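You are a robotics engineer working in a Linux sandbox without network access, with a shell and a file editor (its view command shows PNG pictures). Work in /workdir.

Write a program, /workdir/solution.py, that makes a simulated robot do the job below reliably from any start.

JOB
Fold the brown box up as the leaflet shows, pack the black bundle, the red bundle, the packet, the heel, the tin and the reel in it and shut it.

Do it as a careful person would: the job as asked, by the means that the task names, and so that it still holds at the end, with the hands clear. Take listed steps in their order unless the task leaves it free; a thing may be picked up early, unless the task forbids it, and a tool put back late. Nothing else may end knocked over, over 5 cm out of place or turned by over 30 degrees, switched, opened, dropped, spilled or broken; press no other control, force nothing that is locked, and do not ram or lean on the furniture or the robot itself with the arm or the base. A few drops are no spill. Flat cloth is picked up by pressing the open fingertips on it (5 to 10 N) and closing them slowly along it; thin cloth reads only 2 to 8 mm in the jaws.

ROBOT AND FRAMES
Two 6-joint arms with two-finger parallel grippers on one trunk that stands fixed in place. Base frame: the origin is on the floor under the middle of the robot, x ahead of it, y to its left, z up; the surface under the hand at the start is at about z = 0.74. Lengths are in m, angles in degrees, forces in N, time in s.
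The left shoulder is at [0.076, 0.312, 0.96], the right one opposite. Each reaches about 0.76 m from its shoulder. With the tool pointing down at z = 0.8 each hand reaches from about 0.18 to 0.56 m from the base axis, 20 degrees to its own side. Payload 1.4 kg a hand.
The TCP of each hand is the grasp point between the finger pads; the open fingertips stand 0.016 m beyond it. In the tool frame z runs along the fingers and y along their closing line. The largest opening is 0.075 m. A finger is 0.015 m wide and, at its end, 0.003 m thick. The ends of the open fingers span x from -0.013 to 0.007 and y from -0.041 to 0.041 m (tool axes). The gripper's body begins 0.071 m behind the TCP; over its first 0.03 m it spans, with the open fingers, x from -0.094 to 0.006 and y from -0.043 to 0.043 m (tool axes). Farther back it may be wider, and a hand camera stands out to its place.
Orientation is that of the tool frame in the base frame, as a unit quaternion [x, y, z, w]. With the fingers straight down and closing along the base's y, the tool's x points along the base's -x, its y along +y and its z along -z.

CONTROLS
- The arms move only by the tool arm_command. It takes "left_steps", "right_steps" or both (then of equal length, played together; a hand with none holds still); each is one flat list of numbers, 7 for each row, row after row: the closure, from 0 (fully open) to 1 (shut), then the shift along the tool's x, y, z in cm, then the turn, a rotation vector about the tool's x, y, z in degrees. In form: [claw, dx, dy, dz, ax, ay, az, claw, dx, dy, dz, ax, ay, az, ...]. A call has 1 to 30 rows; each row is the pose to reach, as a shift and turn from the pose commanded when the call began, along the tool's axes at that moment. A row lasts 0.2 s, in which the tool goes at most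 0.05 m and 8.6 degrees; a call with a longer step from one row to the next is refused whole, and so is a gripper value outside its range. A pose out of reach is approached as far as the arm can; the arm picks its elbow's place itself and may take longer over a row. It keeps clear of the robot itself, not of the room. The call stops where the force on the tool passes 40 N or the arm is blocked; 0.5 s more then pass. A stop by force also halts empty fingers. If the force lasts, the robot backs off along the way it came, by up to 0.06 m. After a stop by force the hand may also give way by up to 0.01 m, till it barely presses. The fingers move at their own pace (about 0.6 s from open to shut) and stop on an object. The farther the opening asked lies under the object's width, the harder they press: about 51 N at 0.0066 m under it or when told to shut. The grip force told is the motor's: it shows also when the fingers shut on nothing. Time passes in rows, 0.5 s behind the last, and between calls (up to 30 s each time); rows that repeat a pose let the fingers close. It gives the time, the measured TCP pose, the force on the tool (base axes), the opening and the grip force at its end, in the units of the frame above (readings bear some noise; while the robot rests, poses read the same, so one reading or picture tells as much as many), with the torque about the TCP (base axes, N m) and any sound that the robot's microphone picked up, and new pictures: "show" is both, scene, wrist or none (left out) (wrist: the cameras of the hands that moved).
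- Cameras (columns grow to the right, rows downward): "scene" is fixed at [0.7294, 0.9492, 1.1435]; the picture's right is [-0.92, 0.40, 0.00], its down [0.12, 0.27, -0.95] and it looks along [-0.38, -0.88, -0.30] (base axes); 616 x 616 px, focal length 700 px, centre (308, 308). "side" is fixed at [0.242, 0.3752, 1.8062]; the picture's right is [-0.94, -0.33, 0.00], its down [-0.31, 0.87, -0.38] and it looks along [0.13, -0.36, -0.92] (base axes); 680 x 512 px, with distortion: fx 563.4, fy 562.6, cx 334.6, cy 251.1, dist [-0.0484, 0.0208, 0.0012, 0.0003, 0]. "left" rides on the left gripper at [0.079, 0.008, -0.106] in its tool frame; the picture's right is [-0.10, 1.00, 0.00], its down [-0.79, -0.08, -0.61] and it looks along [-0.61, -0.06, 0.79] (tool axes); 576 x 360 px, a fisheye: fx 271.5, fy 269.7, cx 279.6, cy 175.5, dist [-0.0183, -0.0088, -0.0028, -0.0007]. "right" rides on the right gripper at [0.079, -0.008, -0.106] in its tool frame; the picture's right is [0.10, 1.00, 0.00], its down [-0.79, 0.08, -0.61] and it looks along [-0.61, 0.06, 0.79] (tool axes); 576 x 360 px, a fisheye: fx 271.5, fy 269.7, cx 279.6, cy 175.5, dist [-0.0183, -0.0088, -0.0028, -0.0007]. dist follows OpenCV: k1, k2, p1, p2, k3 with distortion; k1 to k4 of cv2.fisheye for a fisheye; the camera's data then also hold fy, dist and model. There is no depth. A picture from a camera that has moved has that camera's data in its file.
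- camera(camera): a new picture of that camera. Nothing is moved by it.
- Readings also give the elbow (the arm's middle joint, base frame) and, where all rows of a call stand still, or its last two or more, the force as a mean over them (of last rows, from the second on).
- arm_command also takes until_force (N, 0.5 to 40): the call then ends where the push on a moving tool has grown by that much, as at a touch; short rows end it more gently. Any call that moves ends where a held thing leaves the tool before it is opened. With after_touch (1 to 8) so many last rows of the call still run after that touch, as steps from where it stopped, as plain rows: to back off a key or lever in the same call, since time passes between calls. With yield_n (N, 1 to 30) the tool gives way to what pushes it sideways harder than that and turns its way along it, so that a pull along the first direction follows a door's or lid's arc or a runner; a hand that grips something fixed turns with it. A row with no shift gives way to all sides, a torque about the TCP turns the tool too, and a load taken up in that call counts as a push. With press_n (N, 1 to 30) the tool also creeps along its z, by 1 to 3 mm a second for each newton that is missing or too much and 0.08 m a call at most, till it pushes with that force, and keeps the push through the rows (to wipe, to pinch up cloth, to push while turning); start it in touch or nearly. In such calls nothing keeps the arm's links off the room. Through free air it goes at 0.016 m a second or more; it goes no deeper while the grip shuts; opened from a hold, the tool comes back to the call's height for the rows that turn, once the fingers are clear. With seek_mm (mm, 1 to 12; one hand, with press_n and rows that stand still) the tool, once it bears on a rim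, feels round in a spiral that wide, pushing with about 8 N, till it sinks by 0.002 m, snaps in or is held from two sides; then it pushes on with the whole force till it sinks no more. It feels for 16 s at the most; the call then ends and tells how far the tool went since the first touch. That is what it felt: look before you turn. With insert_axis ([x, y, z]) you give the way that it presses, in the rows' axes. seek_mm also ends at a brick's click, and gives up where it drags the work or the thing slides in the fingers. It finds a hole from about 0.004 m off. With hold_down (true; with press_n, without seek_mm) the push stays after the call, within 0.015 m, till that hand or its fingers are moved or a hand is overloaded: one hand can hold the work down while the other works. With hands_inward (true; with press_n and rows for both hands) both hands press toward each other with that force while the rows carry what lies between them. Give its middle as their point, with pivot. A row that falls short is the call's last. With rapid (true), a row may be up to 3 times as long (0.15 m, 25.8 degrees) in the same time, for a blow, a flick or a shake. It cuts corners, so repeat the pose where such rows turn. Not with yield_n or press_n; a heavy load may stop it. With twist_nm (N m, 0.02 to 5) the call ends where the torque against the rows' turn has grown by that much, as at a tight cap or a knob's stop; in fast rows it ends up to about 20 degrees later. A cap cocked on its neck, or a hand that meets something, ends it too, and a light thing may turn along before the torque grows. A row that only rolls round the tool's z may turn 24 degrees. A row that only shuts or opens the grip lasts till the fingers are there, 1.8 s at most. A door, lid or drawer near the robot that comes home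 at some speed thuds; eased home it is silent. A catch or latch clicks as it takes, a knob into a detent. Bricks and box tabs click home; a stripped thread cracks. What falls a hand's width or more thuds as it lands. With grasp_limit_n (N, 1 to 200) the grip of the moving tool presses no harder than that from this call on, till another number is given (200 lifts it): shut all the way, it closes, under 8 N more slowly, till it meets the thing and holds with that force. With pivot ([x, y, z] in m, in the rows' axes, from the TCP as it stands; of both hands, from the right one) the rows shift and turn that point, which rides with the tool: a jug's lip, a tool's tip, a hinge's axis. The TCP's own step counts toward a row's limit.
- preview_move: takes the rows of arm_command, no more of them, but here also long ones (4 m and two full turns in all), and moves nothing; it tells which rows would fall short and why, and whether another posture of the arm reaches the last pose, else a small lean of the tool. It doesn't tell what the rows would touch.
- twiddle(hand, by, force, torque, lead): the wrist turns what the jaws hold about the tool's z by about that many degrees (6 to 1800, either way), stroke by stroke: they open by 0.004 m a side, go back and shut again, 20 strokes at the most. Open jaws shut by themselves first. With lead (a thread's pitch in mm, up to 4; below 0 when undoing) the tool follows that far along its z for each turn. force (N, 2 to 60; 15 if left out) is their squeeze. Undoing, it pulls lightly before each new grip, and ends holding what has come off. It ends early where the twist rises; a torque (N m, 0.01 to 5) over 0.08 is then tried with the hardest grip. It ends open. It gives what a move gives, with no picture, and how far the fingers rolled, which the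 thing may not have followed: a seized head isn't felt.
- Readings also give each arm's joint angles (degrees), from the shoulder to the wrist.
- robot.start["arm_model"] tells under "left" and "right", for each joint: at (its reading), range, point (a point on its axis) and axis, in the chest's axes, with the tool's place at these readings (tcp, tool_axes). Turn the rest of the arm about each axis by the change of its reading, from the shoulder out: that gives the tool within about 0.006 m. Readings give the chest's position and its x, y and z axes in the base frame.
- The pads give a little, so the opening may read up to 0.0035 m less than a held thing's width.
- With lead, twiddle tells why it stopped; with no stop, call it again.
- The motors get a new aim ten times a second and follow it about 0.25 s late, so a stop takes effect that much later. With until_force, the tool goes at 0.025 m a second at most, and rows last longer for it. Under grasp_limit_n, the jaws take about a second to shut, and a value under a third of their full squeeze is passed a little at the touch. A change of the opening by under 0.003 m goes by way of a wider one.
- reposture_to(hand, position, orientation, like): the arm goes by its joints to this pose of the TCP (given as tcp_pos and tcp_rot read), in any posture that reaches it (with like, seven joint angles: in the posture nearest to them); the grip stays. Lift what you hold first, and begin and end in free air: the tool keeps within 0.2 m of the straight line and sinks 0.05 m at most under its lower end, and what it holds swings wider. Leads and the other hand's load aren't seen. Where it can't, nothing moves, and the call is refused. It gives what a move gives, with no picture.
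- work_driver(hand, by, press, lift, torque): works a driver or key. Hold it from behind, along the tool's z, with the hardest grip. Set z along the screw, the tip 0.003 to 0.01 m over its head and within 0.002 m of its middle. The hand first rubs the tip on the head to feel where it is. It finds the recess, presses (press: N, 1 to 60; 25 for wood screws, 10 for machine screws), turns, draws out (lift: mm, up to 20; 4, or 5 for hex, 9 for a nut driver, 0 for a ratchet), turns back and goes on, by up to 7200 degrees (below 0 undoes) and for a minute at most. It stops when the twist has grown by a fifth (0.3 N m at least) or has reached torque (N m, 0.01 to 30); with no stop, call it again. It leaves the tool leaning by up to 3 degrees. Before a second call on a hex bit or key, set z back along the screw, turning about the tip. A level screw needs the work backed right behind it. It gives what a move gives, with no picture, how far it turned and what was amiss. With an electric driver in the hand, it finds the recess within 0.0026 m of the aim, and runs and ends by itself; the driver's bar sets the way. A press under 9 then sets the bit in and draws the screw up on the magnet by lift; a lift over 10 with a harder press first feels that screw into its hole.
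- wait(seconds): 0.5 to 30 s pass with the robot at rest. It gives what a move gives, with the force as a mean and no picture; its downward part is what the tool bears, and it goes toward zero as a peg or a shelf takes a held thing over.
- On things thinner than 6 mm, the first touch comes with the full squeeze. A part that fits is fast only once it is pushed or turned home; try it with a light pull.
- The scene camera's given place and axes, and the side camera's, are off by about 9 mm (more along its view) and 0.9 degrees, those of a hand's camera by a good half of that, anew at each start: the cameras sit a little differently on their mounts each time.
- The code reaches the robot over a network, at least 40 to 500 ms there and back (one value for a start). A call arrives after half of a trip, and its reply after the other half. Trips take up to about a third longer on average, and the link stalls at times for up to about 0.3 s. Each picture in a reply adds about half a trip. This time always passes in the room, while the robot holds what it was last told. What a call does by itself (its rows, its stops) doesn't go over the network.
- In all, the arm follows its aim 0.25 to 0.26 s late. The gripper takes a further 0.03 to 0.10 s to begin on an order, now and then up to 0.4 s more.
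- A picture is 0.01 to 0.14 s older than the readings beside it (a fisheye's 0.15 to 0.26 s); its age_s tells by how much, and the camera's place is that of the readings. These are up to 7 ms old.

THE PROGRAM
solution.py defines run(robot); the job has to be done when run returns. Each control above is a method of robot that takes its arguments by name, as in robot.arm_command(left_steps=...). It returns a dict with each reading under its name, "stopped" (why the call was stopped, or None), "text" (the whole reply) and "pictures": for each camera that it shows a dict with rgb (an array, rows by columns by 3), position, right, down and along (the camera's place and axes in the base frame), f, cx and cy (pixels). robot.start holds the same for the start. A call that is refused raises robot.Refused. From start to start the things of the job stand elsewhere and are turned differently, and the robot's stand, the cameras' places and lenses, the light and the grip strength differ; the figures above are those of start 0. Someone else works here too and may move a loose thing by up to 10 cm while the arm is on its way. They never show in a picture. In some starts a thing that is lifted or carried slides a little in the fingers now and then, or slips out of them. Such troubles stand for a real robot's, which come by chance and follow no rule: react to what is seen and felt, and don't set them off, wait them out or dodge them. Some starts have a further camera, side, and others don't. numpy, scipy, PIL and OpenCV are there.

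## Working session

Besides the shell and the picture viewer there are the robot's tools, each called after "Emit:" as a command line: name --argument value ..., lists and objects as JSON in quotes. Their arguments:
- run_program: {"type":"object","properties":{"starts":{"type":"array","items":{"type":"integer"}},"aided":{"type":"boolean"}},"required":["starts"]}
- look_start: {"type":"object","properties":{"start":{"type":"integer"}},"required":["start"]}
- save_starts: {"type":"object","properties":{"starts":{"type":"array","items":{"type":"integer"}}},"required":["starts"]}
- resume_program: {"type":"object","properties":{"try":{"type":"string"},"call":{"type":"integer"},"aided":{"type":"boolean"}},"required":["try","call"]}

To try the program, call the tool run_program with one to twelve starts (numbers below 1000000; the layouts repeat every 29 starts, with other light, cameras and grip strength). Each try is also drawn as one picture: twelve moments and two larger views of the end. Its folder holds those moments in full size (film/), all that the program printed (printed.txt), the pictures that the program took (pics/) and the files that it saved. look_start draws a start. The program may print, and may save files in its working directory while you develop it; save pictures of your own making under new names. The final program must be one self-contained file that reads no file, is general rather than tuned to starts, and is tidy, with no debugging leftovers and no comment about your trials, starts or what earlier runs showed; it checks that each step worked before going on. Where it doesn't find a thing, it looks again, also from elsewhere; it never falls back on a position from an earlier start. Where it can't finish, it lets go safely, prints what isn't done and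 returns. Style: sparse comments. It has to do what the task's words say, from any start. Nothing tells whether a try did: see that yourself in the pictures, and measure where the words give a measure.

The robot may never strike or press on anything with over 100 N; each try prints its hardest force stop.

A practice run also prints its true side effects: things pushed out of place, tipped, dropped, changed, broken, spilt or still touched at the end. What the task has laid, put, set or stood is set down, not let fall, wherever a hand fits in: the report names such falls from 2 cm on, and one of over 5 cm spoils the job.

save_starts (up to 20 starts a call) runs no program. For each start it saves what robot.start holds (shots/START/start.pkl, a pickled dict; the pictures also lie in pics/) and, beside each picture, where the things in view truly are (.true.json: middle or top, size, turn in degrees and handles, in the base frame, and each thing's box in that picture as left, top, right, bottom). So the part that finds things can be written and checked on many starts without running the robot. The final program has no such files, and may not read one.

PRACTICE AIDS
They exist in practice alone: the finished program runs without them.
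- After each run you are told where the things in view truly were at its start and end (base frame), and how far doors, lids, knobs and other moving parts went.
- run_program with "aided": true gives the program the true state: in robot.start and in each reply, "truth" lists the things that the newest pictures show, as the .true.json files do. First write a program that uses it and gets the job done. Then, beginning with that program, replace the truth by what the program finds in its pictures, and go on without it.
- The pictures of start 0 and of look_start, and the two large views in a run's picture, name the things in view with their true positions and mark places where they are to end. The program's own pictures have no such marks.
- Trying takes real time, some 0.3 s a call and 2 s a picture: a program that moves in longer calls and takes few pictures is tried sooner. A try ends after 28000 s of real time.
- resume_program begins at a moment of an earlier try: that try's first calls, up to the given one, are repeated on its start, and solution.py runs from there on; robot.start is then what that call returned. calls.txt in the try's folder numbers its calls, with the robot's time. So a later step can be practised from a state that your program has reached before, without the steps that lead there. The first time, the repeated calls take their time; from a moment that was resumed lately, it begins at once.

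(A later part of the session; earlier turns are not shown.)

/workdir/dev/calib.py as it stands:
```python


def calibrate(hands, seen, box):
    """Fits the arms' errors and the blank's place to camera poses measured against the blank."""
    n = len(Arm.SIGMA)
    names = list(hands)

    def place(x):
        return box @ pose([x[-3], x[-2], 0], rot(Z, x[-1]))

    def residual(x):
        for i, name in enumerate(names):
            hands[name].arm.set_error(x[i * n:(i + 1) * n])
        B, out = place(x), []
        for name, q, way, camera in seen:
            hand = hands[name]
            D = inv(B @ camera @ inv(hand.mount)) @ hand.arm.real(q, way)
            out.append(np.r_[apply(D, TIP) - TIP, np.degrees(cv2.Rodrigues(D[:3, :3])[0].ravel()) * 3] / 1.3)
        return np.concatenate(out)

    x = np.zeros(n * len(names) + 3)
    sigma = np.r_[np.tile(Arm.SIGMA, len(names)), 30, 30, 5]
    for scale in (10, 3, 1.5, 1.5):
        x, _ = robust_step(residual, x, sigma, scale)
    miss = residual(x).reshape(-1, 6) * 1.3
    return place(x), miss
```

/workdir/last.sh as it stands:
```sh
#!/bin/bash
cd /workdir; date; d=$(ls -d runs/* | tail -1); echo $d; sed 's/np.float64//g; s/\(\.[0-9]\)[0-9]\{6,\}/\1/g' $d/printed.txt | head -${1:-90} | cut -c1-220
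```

Emit:
resume_program --try "runs/030_start10" --call 59 --aided true

```text
start 10: the program crashed; ended at 239 s after 48 calls; force stops 0; side effects: fb box right side is still touched; picture: runs/032_start10/film.png
truly, at the start (base frame, m): brown box middle [0.392, 0.04, 0.741], turned -90.0 degrees; black bundle middle [0.257, 0.29, 0.75], turned 21.0 degrees; brown box inside top [0.393, 0.04, 0.743], turned -90.0 degrees; red bundle middle [0.434, -0.251, 0.75], turned -116.0 degrees; packet middle [0.478, 0.25, 0.751], turned 163.0 degrees; heel middle [0.68, -0.226, 0.751], turned 73.0 degrees; tin middle [0.585, -0.205, 0.75], turned -2.0 degrees; reel middle [0.565, 0.24, 0.755], turned 147.0 degrees; yellow duster middle [0.373, -0.577, 0.74]; pink sock middle [0.64, -0.682, 0.743]; brown box left front ear middle [0.287, 0.172, 0.741], turned to -0.0 degrees (shut 90.0, open 0.0); brown box left side middle [0.392, 0.171, 0.741], turned to 0.0 degrees (shut 90.0, open 0.0)
truly, at the end (base frame, m): brown box middle [0.361, -0.013, 0.741], turned -88.0 degrees; black bundle middle [0.257, 0.29, 0.75], turned 21.0 degrees; brown box inside top [0.363, -0.013, 0.743], turned -88.0 degrees; red bundle middle [0.434, -0.251, 0.75], turned -116.0 degrees; packet middle [0.478, 0.25, 0.751], turned 163.0 degrees; heel middle [0.68, -0.226, 0.751], turned 73.0 degrees; tin middle [0.585, -0.205, 0.75], turned -2.0 degrees; reel middle [0.565, 0.24, 0.755], turned 147.0 degrees; brown box right side middle [0.364, -0.121, 0.766], turned to 87.9 degrees (shut 90.0, open 0.0); brown box inner wall middle [0.217, -0.017, 0.788], turned to 1.3 degrees (shut 90.0, open 0.0); brown box right front ear middle [0.284, -0.094, 0.767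], turned to 82.7 degrees (shut 90.0, open 0.0); brown box right back ear middle [0.438, -0.091, 0.767], turned to 92.2 degrees (shut 90.0, open 0.0); brown box wall top middle [0.239, -0.016, 0.771], turned to 1.3 degrees (shut 90.0, open 0.0); brown box front wall middle [0.262, -0.016, 0.755], turned to 34.2 degrees (shut 90.0, open 0.0); brown box left front ear middle [0.277, 0.072, 0.774], turned to 77.4 degrees (shut 90.0, open 0.0); brown box back wall middle [0.465, -0.01, 0.742], turned to 0.1 degrees (shut 90.0, open 0.0)
truly, parts that move: brown box left front ear turns from 90 (shut) to 0 (open) degrees: -0 at the start, -1 to 147.5 on the way, 77.4 at the end; brown box left side turns from 90 (shut) to 0 (open) degrees: 0 at the start, 0 to 78.6 on the way, 71.4 at the end; brown box front wall turns from 90 (shut) to 0 (open) degrees: 0 at the start, 0 to 74.9 on the way, 34.2 at the end; brown box back wall turns from 90 (shut) to 0 (open) degrees: 0 at the start, -1.5 to 6.6 on the way, 0.1 at the end; brown box wall top turns from 90 (shut) to 0 (open) degrees: -0 at the start, -0 to 1.4 on the way, 1.3 at the end; brown box left back ear turns from 90 (shut) to 0 (open) degrees: -1 at the start, -1 to 161.8 on the way, 67.2 at the end; brown box right side turns from 90 (shut) to 0 (open) degrees: 72.2 at the start, 61.1 to 87.9 on the way, 87.9 at the end; brown box inner wall turns from 90 (shut) to 0 (open) degrees: -0 at the start, -0 to 1.3 on the way, 1.3 at the end
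.4 Lbear=-1.0 Rside=61.8 Lside=75.9
#81  [0.377, -0.007, 0.741] -89.0 0 Rbear=92.4 Rside=61.8 Lbear=-1.0 Lside=75.9 Rfear=82.1
 press (np.float64(1.1127349042555956), 1.3) [-40.6  86.   24.9] [ 0.   0.3 -0.8]
#85 pressed [0.377, -0.007, 0.741] -89.0 0 Lfear=147.5 Lside=70.5 Rbear=92.3
#86 left front ear [0.377, -0.007, 0.741] -89.0 0 Lfear=78.5 Rbear=92.3 Lside=70.5
 press (np.float64(-11.01120891317202), 1.3) [30.2 93.8 18.9] [ 1.  -1.1 -0.3]
#91 pressed [0.377, -0.007, 0.742] -89.0 0 Lbear=159.8 Lside=72.9 Rbear=92.2 Lfear=78.3 Rside=61.8
#92 left back ear [0.377, -0.007, 0.742] -89.0 0 Lbear=60.6 Rbear=92.2 Lside=78.6 Rside=61.8
#97  [0.377, -0.007, 0.742] -89.0 0 Rbear=92.2 Rside=61.8 Lbear=67.2 Rfear=81.9 Lside=71.4
== saved c at call 97
 wall grip 1.9 [-25.9 109.8  22.9]
#99 gripped [0.366, -0.011, 0.742] -92.0 0 Rside=83.3 Rfear=81.7 Rbear=92.3 bwall=0.5 Lfear=78.0
#102 tipped [0.409, -0.01, 0.819] -88.0 76 Rside=85.7 Rfear=87.6 Rbear=92.3 fwall=74.9 walltop=1.4 innerwall=1.3 bwall=-1.5 Lfear=83.9
#103 down [0.361, -0.014, 0.751] -88.0 7 Rside=83.0 Rfear=81.1 Rbear=92.2 fwall=35.4 bwall=6.6 walltop=1.3 innerwall=1.3 Lfear=77.4
#106  [0.361, -0.013, 0.741] -88.0 0 Rside=87.8 Rfear=82.6 Rbear=92.2 fwall=34.3 walltop=1.3 innerwall=1.3 Lfear=77.4
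== saved d at call 106
Traceback (most recent call last):
  File "solution.py", line 870, in run
    j.roll_front('left');j.park('left');j.sense('',('side','scene'));j.save('e')
    ~~~~~~~~~~~~^^^^^^^^
  File "solution.py", line 778, in roll_front
    self.travel(hand, pose(self.way(hand, -7 * X)) @ T, 0, height=110, pace=8)
    ~~~~~~~~~~~^^^^^^^^^^^^^^^^^^^^^^^^^^^^^^^^^^^^^^^^^^^^^^^^^^^^^^^^^^^^^^^
  File "solution.py", line 606, in travel
    self.go(hand, Step(up, pace=20), Step(over, gap, pace=40, swing=True), Step(T, pace=pace))
    ~~~~~~~^^^^^^^^^^^^^^^^^^^^^^^^^^^^^^^^^^^^^^^^^^^^^^^^^^^^^^^^^^^^^^^^^^^^^^^^^^^^^^^^^^^
  File "solution.py", line 582, in go
    self.rig.move(**{hand: list(steps)})
    ~~~~~~~~~~~~~^^^^^^^^^^^^^^^^^^^^^^^
  File "solution.py", line 378, in move
    self.send(rows[i:i + 30])
    ~~~~~~~~~^^^^^^^^^^^^^^^^
  File "solution.py", line 391, in send
    raise Stopped(str(reply["stopped"] or "a pose was out of reach"))
<run_path>.Stopped: a pose was out of reach
```

```bash
/workdir/last.sh 50 | tail -36
```

```text
#85 pressed [0.377, -0.007, 0.741] -89.0 0 Lfear=147.5 Lside=70.5 Rbear=92.3
#86 left front ear [0.377, -0.007, 0.741] -89.0 0 Lfear=78.5 Rbear=92.3 Lside=70.5
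 press ((-11.0), 1.3) [30.2 93.8 18.9] [ 1.  -1.1 -0.3]
#91 pressed [0.377, -0.007, 0.742] -89.0 0 Lbear=159.8 Lside=72.9 Rbear=92.2 Lfear=78.3 Rside=61.8
#92 left back ear [0.377, -0.007, 0.742] -89.0 0 Lbear=60.6 Rbear=92.2 Lside=78.6 Rside=61.8
#97  [0.377, -0.007, 0.742] -89.0 0 Rbear=92.2 Rside=61.8 Lbear=67.2 Rfear=81.9 Lside=71.4
== saved c at call 97
 wall grip 1.9 [-25.9 109.8  22.9]
#99 gripped [0.366, -0.011, 0.742] -92.0 0 Rside=83.3 Rfear=81.7 Rbear=92.3 bwall=0.5 Lfear=78.0
#102 tipped [0.409, -0.01, 0.819] -88.0 76 Rside=85.7 Rfear=87.6 Rbear=92.3 fwall=74.9 walltop=1.4 innerwall=1.3 bwall=-1.5 Lfear=83.9
#103 down [0.361, -0.014, 0.751] -88.0 7 Rside=83.0 Rfear=81.1 Rbear=92.2 fwall=35.4 bwall=6.6 walltop=1.3 innerwall=1.3 Lfear=77.4
#106  [0.361, -0.013, 0.741] -88.0 0 Rside=87.8 Rfear=82.6 Rbear=92.2 fwall=34.3 walltop=1.3 innerwall=1.3 Lfear=77.4
== saved d at call 106
Traceback (most recent call last):
  File "solution.py", line 870, in run
    j.roll_front('left');j.park('left');j.sense('',('side','scene'));j.save('e')
    ~~~~~~~~~~~~^^^^^^^^
  File "solution.py", line 778, in roll_front
    self.travel(hand, pose(self.way(hand, -7 * X)) @ T, 0, height=110, pace=8)
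    ~~~~~~~~~~~^^^^^^^^^^^^^^^^^^^^^^^^^^^^^^^^^^^^^^^^^^^^^^^^^^^^^^^^^^^^^^^
  File "solution.py", line 606, in travel
    self.go(hand, Step(up, pace=20), Step(over, gap, pace=40, swing=True), Step(T, pace=pace))
    ~~~~~~~^^^^^^^^^^^^^^^^^^^^^^^^^^^^^^^^^^^^^^^^^^^^^^^^^^^^^^^^^^^^^^^^^^^^^^^^^^^^^^^^^^^
  File "solution.py", line 582, in go
    self.rig.move(**{hand: list(steps)})
    ~~~~~~~~~~~~~^^^^^^^^^^^^^^^^^^^^^^^
  File "solution.py", line 378, in move
    self.send(rows[i:i + 30])
    ~~~~~~~~~^^^^^^^^^^^^^^^^
  File "solution.py", line 391, in send
    raise Stopped(str(reply["stopped"] or "a pose was out of reach"))
<run_path>.Stopped: a pose was out of reach
```

```bash
cd /workdir && ls -la . dev && cat mk.sh last.sh && wc -l dev/*.py
```

```text
.:
total 84
drwxr-xr-x  7 agent agent  4096 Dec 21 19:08 .
drwxr-xr-x 22 root  root   4096 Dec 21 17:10 ..
drwxr-xr-x  2 agent agent  4096 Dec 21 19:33 dev
-rwxr-xr-x  1 agent agent   168 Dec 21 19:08 last.sh
-rwxr-xr-x  1 agent agent   204 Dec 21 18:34 mk.sh
drwxr-xr-x  2 agent agent  4096 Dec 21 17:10 pics
drwxr-xr-x 33 agent agent  4096 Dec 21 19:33 runs
drwxr-xr-x 31 agent agent  4096 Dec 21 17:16 shots
-rw-r--r--  1 agent agent 38620 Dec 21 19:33 solution.py
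drwxr-xr-x  3 agent agent  4096 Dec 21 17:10 start0

dev:
total 104
drwxr-xr-x 2 agent agent  4096 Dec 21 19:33 .
drwxr-xr-x 7 agent agent  4096 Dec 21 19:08 ..
-rw-r--r-- 1 agent agent  2788 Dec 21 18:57 box.py
-rw-r--r-- 1 agent agent  1115 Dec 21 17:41 cal_10.pkl
-rw-r--r-- 1 agent agent  1115 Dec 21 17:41 cal_18.pkl
-rw-r--r-- 1 agent agent   963 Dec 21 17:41 calib.py
-rw-r--r-- 1 agent agent  1340 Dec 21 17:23 cam.py
-rw-r--r-- 1 agent agent  9404 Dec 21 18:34 core.py
-rw-r--r-- 1 agent agent  3596 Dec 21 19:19 dbg.py
-rw-r--r-- 1 agent agent   585 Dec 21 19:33 e1.py
-rw-r--r-- 1 agent agent  1716 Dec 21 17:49 e2.py
-rw-r--r-- 1 agent agent  3092 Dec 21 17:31 fit0.py
-rw-r--r-- 1 agent agent  2767 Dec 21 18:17 flat.py
-rw-r--r-- 1 agent agent   959 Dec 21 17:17 geo.py
-rw-r--r-- 1 agent agent 12243 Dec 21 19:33 job.py
-rw-r--r-- 1 agent agent  1632 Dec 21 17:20 kin.py
-rw-r--r-- 1 agent agent  2719 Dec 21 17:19 lib0.py
-rw-r--r-- 1 agent agent  1147 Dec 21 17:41 mkcal.py
-rw-r--r-- 1 agent agent   852 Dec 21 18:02 mont.py
-rw-r--r-- 1 agent agent  6274 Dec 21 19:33 motion.py
-rw-r--r-- 1 agent agent  3962 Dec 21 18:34 off.py
#!/bin/bash
cd /workdir; cat dev/core.py dev/motion.py dev/flat.py dev/box.py dev/calib.py dev/job.py dev/dbg.py "$@" > solution.py; python3 -c "import ast;ast.parse(open('/workdir/solution.py').read())"
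#!/bin/bash
cd /workdir; date; d=$(ls -d runs/* | tail -1); echo $d; sed 's/np.float64//g; s/\(\.[0-9]\)[0-9]\{6,\}/\1/g' $d/printed.txt | head -${1:-90} | cut -c1-220
   63 dev/box.py
   26 dev/calib.py
   31 dev/cam.py
  236 dev/core.py
   65 dev/dbg.py
    9 dev/e1.py
   26 dev/e2.py
   43 dev/fit0.py
   52 dev/flat.py
   18 dev/geo.py
  263 dev/job.py
   35 dev/kin.py
   55 dev/lib0.py
   16 dev/mkcal.py
   12 dev/mont.py
  156 dev/motion.py
   66 dev/off.py
 1172 total
```

```bash
cd /workdir && cat dev/core.py dev/motion.py
```

```text
import numpy as np
import cv2
from scipy.spatial.transform import Rotation as Rot
from scipy.optimize import least_squares

X, Y, Z = np.eye(3)
DOWN = np.diag([-1.0, 1.0, -1.0])
HANDS = ("left", "right")
JOINTS = [0, 1, 3, 4, 5, 6]
TIP = np.array([3.0, 0.0, 14.5])                        # shut fingertips in the tool frame


# ---- geometry (lengths in mm, angles in degrees)

def unit(v):
    v = np.asarray(v, float)
    return v / np.linalg.norm(v, axis=-1, keepdims=True)


def rot(axis, deg):
    return cv2.Rodrigues(unit(axis) * np.radians(deg))[0]


def rotvec(R):
    return np.degrees(Rot.from_matrix(R).as_rotvec())


def pose(p=(0, 0, 0), R=np.eye(3)):
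    T = np.eye(4)
    T[:3, :3], T[:3, 3] = R, p
    return T


def nudge(x):
    return pose(x[:3], cv2.Rodrigues(np.radians(x[3:6]))[0])


def inv(T):
    return pose(-T[:3, :3].T @ T[:3, 3], T[:3, :3].T)


def apply(T, P):
    return np.asarray(P, float) @ T[:3, :3].T + T[:3, 3]


def blend(A, B, t):
    turn = rotvec(A[:3, :3].T @ B[:3, :3])
    return pose(A[:3, 3] * (1 - t) + B[:3, 3] * t, A[:3, :3] @ cv2.Rodrigues(np.radians(turn * t))[0])


def apart(A, B):
    return np.linalg.norm(A[:3, 3] - B[:3, 3]), np.linalg.norm(rotvec(A[:3, :3].T @ B[:3, :3]))


def wrap(a):
    return (a + 180) % 360 - 180


# ---- cameras

class Picture:
    def __init__(self, data):
        self.rgb = data["rgb"]
        self.f = np.array([data["f"], data.get("fy", data["f"])])
        self.c = np.array([data["cx"], data["cy"]])
        self.k = np.zeros(5) if data.get("dist") is None else np.asarray(data["dist"], float)
        self.fisheye = data.get("model") == "fisheye"
        axes = np.array([data["right"], data["down"], data["along"]]).T
        self.T = pose(np.asarray(data["position"]) * 1000, Rot.from_matrix(axes).as_matrix())

    def project(self, P, T=None):
        v = apply(inv(self.T if T is None else T), P)
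        xy, z, k = v[..., :2], v[..., 2:], self.k
        if self.fisheye:
            r = np.linalg.norm(xy, axis=-1, keepdims=True) + 1e-9
            t = np.minimum(np.arctan2(r, z), 1.45)
            s = t * t
            return xy / r * t * (1 + s * (k[0] + s * (k[1] + s * (k[2] + s * k[3])))) * self.f + self.c
        return self.distort(np.clip(xy / np.maximum(z, 1.0), -1.5, 1.5)) * self.f + self.c

    def distort(self, xy):
        k, x, y = self.k, xy[..., 0], xy[..., 1]
        s = x * x + y * y
        g = 1 + s * (k[0] + s * (k[1] + s * k[4]))
        return np.stack([x * g + 2 * k[2] * x * y + k[3] * (s + 2 * x * x),
                         y * g + 2 * k[3] * x * y + k[2] * (s + 2 * y * y)], -1)

    def rays(self, px, T=None):
        seen, k = (np.asarray(px, float) - self.c) / self.f, self.k
        if self.fisheye:
            d = np.linalg.norm(seen, axis=-1, keepdims=True) + 1e-9
            t = d
            for _ in range(8):
                s = np.minimum(t, 1.45) ** 2
                t = d / (1 + s * (k[0] + s * (k[1] + s * (k[2] + s * k[3]))))
            v = np.concatenate([seen / d * np.sin(t), np.cos(t)], -1)
        else:
            xy = seen
            for _ in range(8):
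                xy = xy + seen - self.distort(xy)
            v = unit(np.concatenate([xy, np.ones_like(xy[..., :1])], -1))
        return v @ (self.T if T is None else T)[:3, :3].T

    def inside(self, px, rim=4):
        h, w = self.rgb.shape[:2]
        ok = (px[..., 0] > rim) & (px[..., 0] < w - 1 - rim) & (px[..., 1] > rim) & (px[..., 1] < h - 1 - rim)
        if self.fisheye:
            ok &= np.linalg.norm((px - self.c) / self.f, axis=-1) < 1.0
        return ok


def sample(image, px):
    px = px.astype(np.float32)
    return cv2.remap(image, px[..., 0], px[..., 1], cv2.INTER_LINEAR, borderMode=cv2.BORDER_REPLICATE)


def peak(score):
    """Sub-sample place and height of the maximum of each row."""
    rows = np.arange(len(score))
    k = np.clip(score.argmax(1), 1, score.shape[1] - 2)
    a, b, c = score[rows, k - 1], score[rows, k], score[rows, k + 1]
    return k + np.clip(0.5 * (a - c) / np.minimum(a - 2 * b + c, -1e-6), -1, 1), b


def robust_step(residual, x, sigma, scale):
    """One Gauss-Newton step on Cauchy-weighted residuals with a zero-mean prior on x."""
    r = residual(x)
    J = np.array([(residual(x + e * 1e-3) - r) / 1e-3 for e in np.eye(len(x))]).T
    w = 1 / (scale ** 2 + r ** 2)
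    H = J.T @ (J * w[:, None]) + np.diag(1 / sigma ** 2)
    return x - np.linalg.solve(H, J.T @ (w * r) + x / sigma ** 2), H


FINGER_OUTER = [(7, 40.6, 12), (7, 42.8, 0), (7, 44.9, -12), (7, 48.0, -20), (7, 60.6, -50)]
FINGER_INNER = [(5.5, 37.5, 14), (-3.1, 37.5, 14.1), (-8, 37.5, 9.5), (-17.4, 37.5, -1.6), (-30.5, 37.5, -22.5)]


def fit_mount(pictures, mount):
    """Where the hand camera sits on the tool, from the outline of the open fingers."""
    P, D, side = [], [], []
    for line, out in ((FINGER_OUTER, 1), (FINGER_INNER, -1)):
        for a, b in zip(np.array(line[:-1], float), np.array(line[1:], float)):
            for t in np.arange(0, 1, 1.5 / np.linalg.norm(b - a)):
                for s in (1, -1):
                    P.append((a + t * (b - a)) * [1, s, 1]), D.append(unit(b - a) * [1, s, 1]), side.append(s * out)
    P, D, side = np.array(P), np.array(D), np.array(side)
    pic = pictures[0]
    grey = np.mean([p.rgb.max(-1) for p in pictures], 0).astype(np.float32)
    tips = np.log(cv2.GaussianBlur(grey, (0, 0), 0.6) + 20)
    x, sigma = np.zeros(6), np.array([5, 5, 5, 0.4, 0.4, 0.4])
    for reach in (30, 16, 8, 4, 3):
        px = pic.project(P, mount @ nudge(x))
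        along = unit(pic.project(P + 0.1 * D, mount @ nudge(x)) - px)
        normal = np.c_[along[:, 1], -along[:, 0]] * side[:, None]
        steps = np.arange(-reach - 1, reach + 1.1, 0.5)
        line = sample(tips if reach > 4 else grey, px[:, None] + normal[:, None] * steps[:, None])
        k, _ = peak(line[:, 4:] - line[:, :-4])
        found = px + normal * (k / 2 - reach)[:, None]
        for _ in range(5):
            x, _ = robust_step(lambda v: ((pic.project(P, mount @ nudge(v)) - found) * normal).sum(1), x, sigma,
                               max(0.7, reach / 5))
    miss = ((pic.project(P, mount @ nudge(x)) - found) * normal).sum(1)
    return mount @ nudge(x), np.median(np.abs(miss))


# ---- arms

class Arm:
    """Kinematics of one arm, and a fitted model of how the real tool differs from its readings."""
    SIGMA = np.r_[[2.5] * 6, [3.0] * 3, [0.7] * 3, [2.0] * 3, [0.6] * 6, [0.25] * 6]
    PLAY = np.array([-0.15, 0.0, 0.1, -0.4, -0.55, -0.85])

    def __init__(self, model, chest):
        self.at = np.array(model["at"])[JOINTS]
        self.low, self.high = np.array(model["range"])[JOINTS].T
        self.low[2] = 18
        self.points = (np.array(model["point"])[JOINTS] + chest) * 1000
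        self.axes = unit(np.array(model["axis"])[JOINTS])
        self.home = pose((np.array(model["tcp"]) + chest) * 1000,
                         Rot.from_matrix(np.array(model["tool_axes"]).T).as_matrix())
        self.K = np.array([np.cross(np.eye(3), a) for a in self.axes])
        self.set_error(np.zeros(len(self.SIGMA)))

    def set_error(self, e):
        self.error = e
        foot = pose(self.points[0])
        self.foot = foot @ nudge(e[6:12]) @ inv(foot)
        self.end = pose(e[12:15])

    def chain(self, q):
        a = np.radians(q - self.at)[:, None, None]
        turns = np.eye(3) + np.sin(a) * self.K + (1 - np.cos(a)) * (self.K @ self.K)
        R, p, points, axes = np.eye(3), np.zeros(3), np.empty((6, 3)), np.empty((6, 3))
        for i in range(6):
            points[i], axes[i] = R @ self.points[i] + p, R @ self.axes[i]
            R = R @ turns[i]
            p = points[i] - R @ self.points[i]
        return pose(p, R) @ self.home, points, axes

    def fk(self, q):
        return self.chain(q)[0]

    def jacobian(self, q):
        T, points, axes = self.chain(q)
        return T, np.vstack([np.cross(axes, T[:3, 3] - points).T, axes.T])

    def ik(self, T, q=None):
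        """Joint angles for a pose, and how many degrees they keep from the joints' ends."""
        if q is None:
            d = T[:3, 3] - self.points[0]
            q = np.array([np.degrees(np.arctan2(d[1], d[0])) * self.axes[0][2], 40, 80, 40, 90, 0])
        for _ in range(25):
            M, J = self.jacobian(q)
            miss = np.r_[T[:3, 3] - M[:3, 3], cv2.Rodrigues(T[:3, :3] @ M[:3, :3].T)[0].ravel() * 200]
            if np.abs(miss).max() < 0.02:
                q = np.r_[q[:5], wrap(q[5])]
                return q, min((q - self.low).min(), (self.high - q).min())
            J[3:] *= 200
            step = np.degrees(np.linalg.solve(J.T @ J + 10 * np.eye(6), J.T @ miss))
            q = q + step * min(1, 25 / np.abs(step).max())
            q[2] = max(q[2], 2)
        return q, -99.0

    def slip(self, q, way):
        e = self.error
        return e[:6] + e[15:21] * (q - [40, 40, 80, 50, 90, 0]) / 50 + (self.PLAY + e[21:27]) * way

    def real(self, q, way):
        return self.foot @ self.fk(q + self.slip(q, way)) @ self.end

    def solve(self, T, q=None, way=0.0):
        """Motor angles that bring the real tool to T."""
        joints, room = self.ik(inv(self.foot) @ T @ inv(self.end), q)
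        q = joints - self.slip(joints, way)
        q = joints - self.slip(q, way)
        return q, room if room == -99 else min((q - self.low).min(), (self.high - q).min())


STICK = np.array([0.15, 1.2, 0.8, 0.82, 0.85, 0.9])       # joint friction as an angle, degrees
SAG = np.array([0.0, 0.3, 0.2, 0.0, 0.0, 0.0])
GAIN = np.array([80, 80, 80, 10, 10, 10]) * np.pi / 180   # joint stiffness, N m per degree


class Failed(Exception):
    pass


class Stopped(Failed):
    pass


def tool(tip, z, x, at=TIP):
    """The tool pose that has its point `at` on `tip`, its fingers along z and its flat side toward x."""
    z = unit(z)
    y = unit(np.cross(z, x))
    R = np.array([np.cross(y, z), y, z]).T
    return pose(np.asarray(tip, float) - R @ at, R)


class Step:
    """A waypoint: real tool pose, closure, force to lean with, and the most mm per row on the way there."""

    def __init__(self, T=None, gap=None, push=(0, 0, 0), pace=30.0, rows=1, swing=False):
        self.T, self.gap, self.push = T, gap, np.asarray(push, float)
        self.pace, self.rows, self.swing = pace, rows, swing


class Hand:
    def __init__(self, name, start):
        self.name = name
        self.arm = Arm(start["arm_model"][name], np.array(start["chest position"]))
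        self.read(start)
        self.settle()
        self.way = np.zeros(6)
        self.claw = float(np.clip(1 - self.gap / 75, 0, 1))
        self.mount = inv(self.told) @ Picture(start["pictures"][name]).T

    def read(self, reply):
        n = self.name
        self.told = pose(np.array(reply[n + "_tcp_pos"]) * 1000, Rot.from_quat(reply[n + "_tcp_rot"]).as_matrix())
        self.q = np.array(reply[n + "_joint angles"])[JOINTS]
        self.force = np.array(reply[n + "_force"])
        self.gap = reply[n + "_finger_gap"] * 1000

    def settle(self):
        """Takes the measured pose as the commanded one, as the robot does after a stop."""
        self.sent, self.aim, self.at = self.told, self.q, self.q
        self.lead, self.push = np.zeros(6), np.zeros(3)

    @property
    def T(self):
        return self.arm.real(self.q, self.way)

    @property
    def goal(self):
        return self.arm.real(self.aim, self.way)

    @property
    def tip(self):
        return apply(self.T, TIP)

    def give(self, direction):
        """How many mm the tip yields for each newton along this direction."""
        lever = self.arm.jacobian(self.q)[1][:3].T @ direction
        return lever @ (np.radians(lever / 1000 / GAIN))

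    def rows(self, step):
        """Commands for one waypoint, led by the joints' friction and by the force asked."""
        A, push = self.goal, self.push
        B = A if step.T is None else step.T
        claw = self.claw if step.gap is None else 1 - step.gap / 75
        far, turn = apart(A, B)
        count = max(step.rows, int(np.ceil(max(far / step.pace, turn / min(7.0, step.pace)))))
        out, first = [], self.aim
        if step.swing:
            last, room = self.arm.solve(B, None, self.way)
            count = max(count, int(np.abs(last - first).max() / 8) + 1)
        for t in np.arange(1, count + 1) / count:
            if step.swing:
                q = first + t * (last - first)
            else:
                q, room = self.arm.solve(blend(A, B, t), self.aim, self.way)
            if room < 0:
                raise Failed(f"the {self.name} arm cannot reach {B[:3, 3].round()} {q.round()} {room}")
            way = np.clip(self.way + (q - self.aim) / 0.7, -1, 1)
            q = q - (self.arm.slip(q, way) - self.arm.slip(q, self.way))
            self.aim, self.way = q, way
            self.push = push + t * (step.push - push)
            flex = self.arm.jacobian(q)[1][:3].T @ self.push / 1000 / GAIN
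            moving = np.abs(q - self.at) > 0.15
            self.lead = np.where(moving, np.sign(q - self.at), self.lead)
            self.at = np.where(moving, q, self.at)
            command = q + STICK * self.lead + flex - SAG
            out.append((self.arm.fk(np.clip(command, self.arm.low - [0, 0, 4, 0, 0, 0] + 0.5, self.arm.high - 0.5)), claw))
        self.claw = claw
        return out


class Rig:
    def __init__(self, robot):
        self.robot = robot
        self.hands = {n: Hand(n, robot.start) for n in HANDS}
        self.reply = robot.start
        self.calls = 0

    def call(self, control, **args):
        reply = getattr(self.robot, control)(**args)
        self.calls += 1
        if "left_tcp_pos" in reply:
            self.reply = reply
            for hand in self.hands.values():
                hand.read(reply)
        return reply

    def picture(self, camera):
        return Picture(self.call("camera", camera=camera)["pictures"][camera])

    def move(self, **plans):
        """Plays lists of Steps, one list for each hand named, in step with each other."""
        tracks = {n: [] for n in plans}
        for n in plans:
            self.hands[n].at = self.hands[n].q
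        for i in range(max(len(p) for p in plans.values())):
            for n, plan in plans.items():
                if i < len(plan):
                    tracks[n] += self.hands[n].rows(plan[i])
            longest = max(len(t) for t in tracks.values())
            for t in tracks.values():
                t += t[-1:] * (longest - len(t))
        last, rows = {n: self.hands[n].sent for n in plans}, []
        for i in range(longest):
            gaps = [apart(last[n], tracks[n][i][0]) for n in plans]
            parts = max(1, int(np.ceil(max(max(far / 48, turn / 8.3) for far, turn in gaps))))
            rows += [{n: (blend(last[n], tracks[n][i][0], (k + 1) / parts), tracks[n][i][1]) for n in plans}
                     for k in range(parts)]
            last = {n: tracks[n][i][0] for n in plans}
        for i in range(0, len(rows), 30):
            self.send(rows[i:i + 30])

    def send(self, rows):
        args = {}
        for n in rows[0]:
            back = inv(self.hands[n].sent)
            args[n + "_steps"] = [float(v) for row in rows for D in [back @ row[n][0]]
                                  for v in (row[n][1], *D[:3, 3] / 10, *rotvec(D[:3, :3]))]
            self.hands[n].sent = rows[-1][n][0]
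        reply = self.call("arm_command", **args)
        if reply["stopped"] or "out of reach" in reply["text"]:
            for n in rows[0]:
                self.hands[n].settle()
            raise Stopped(str(reply["stopped"] or "a pose was out of reach"))
```

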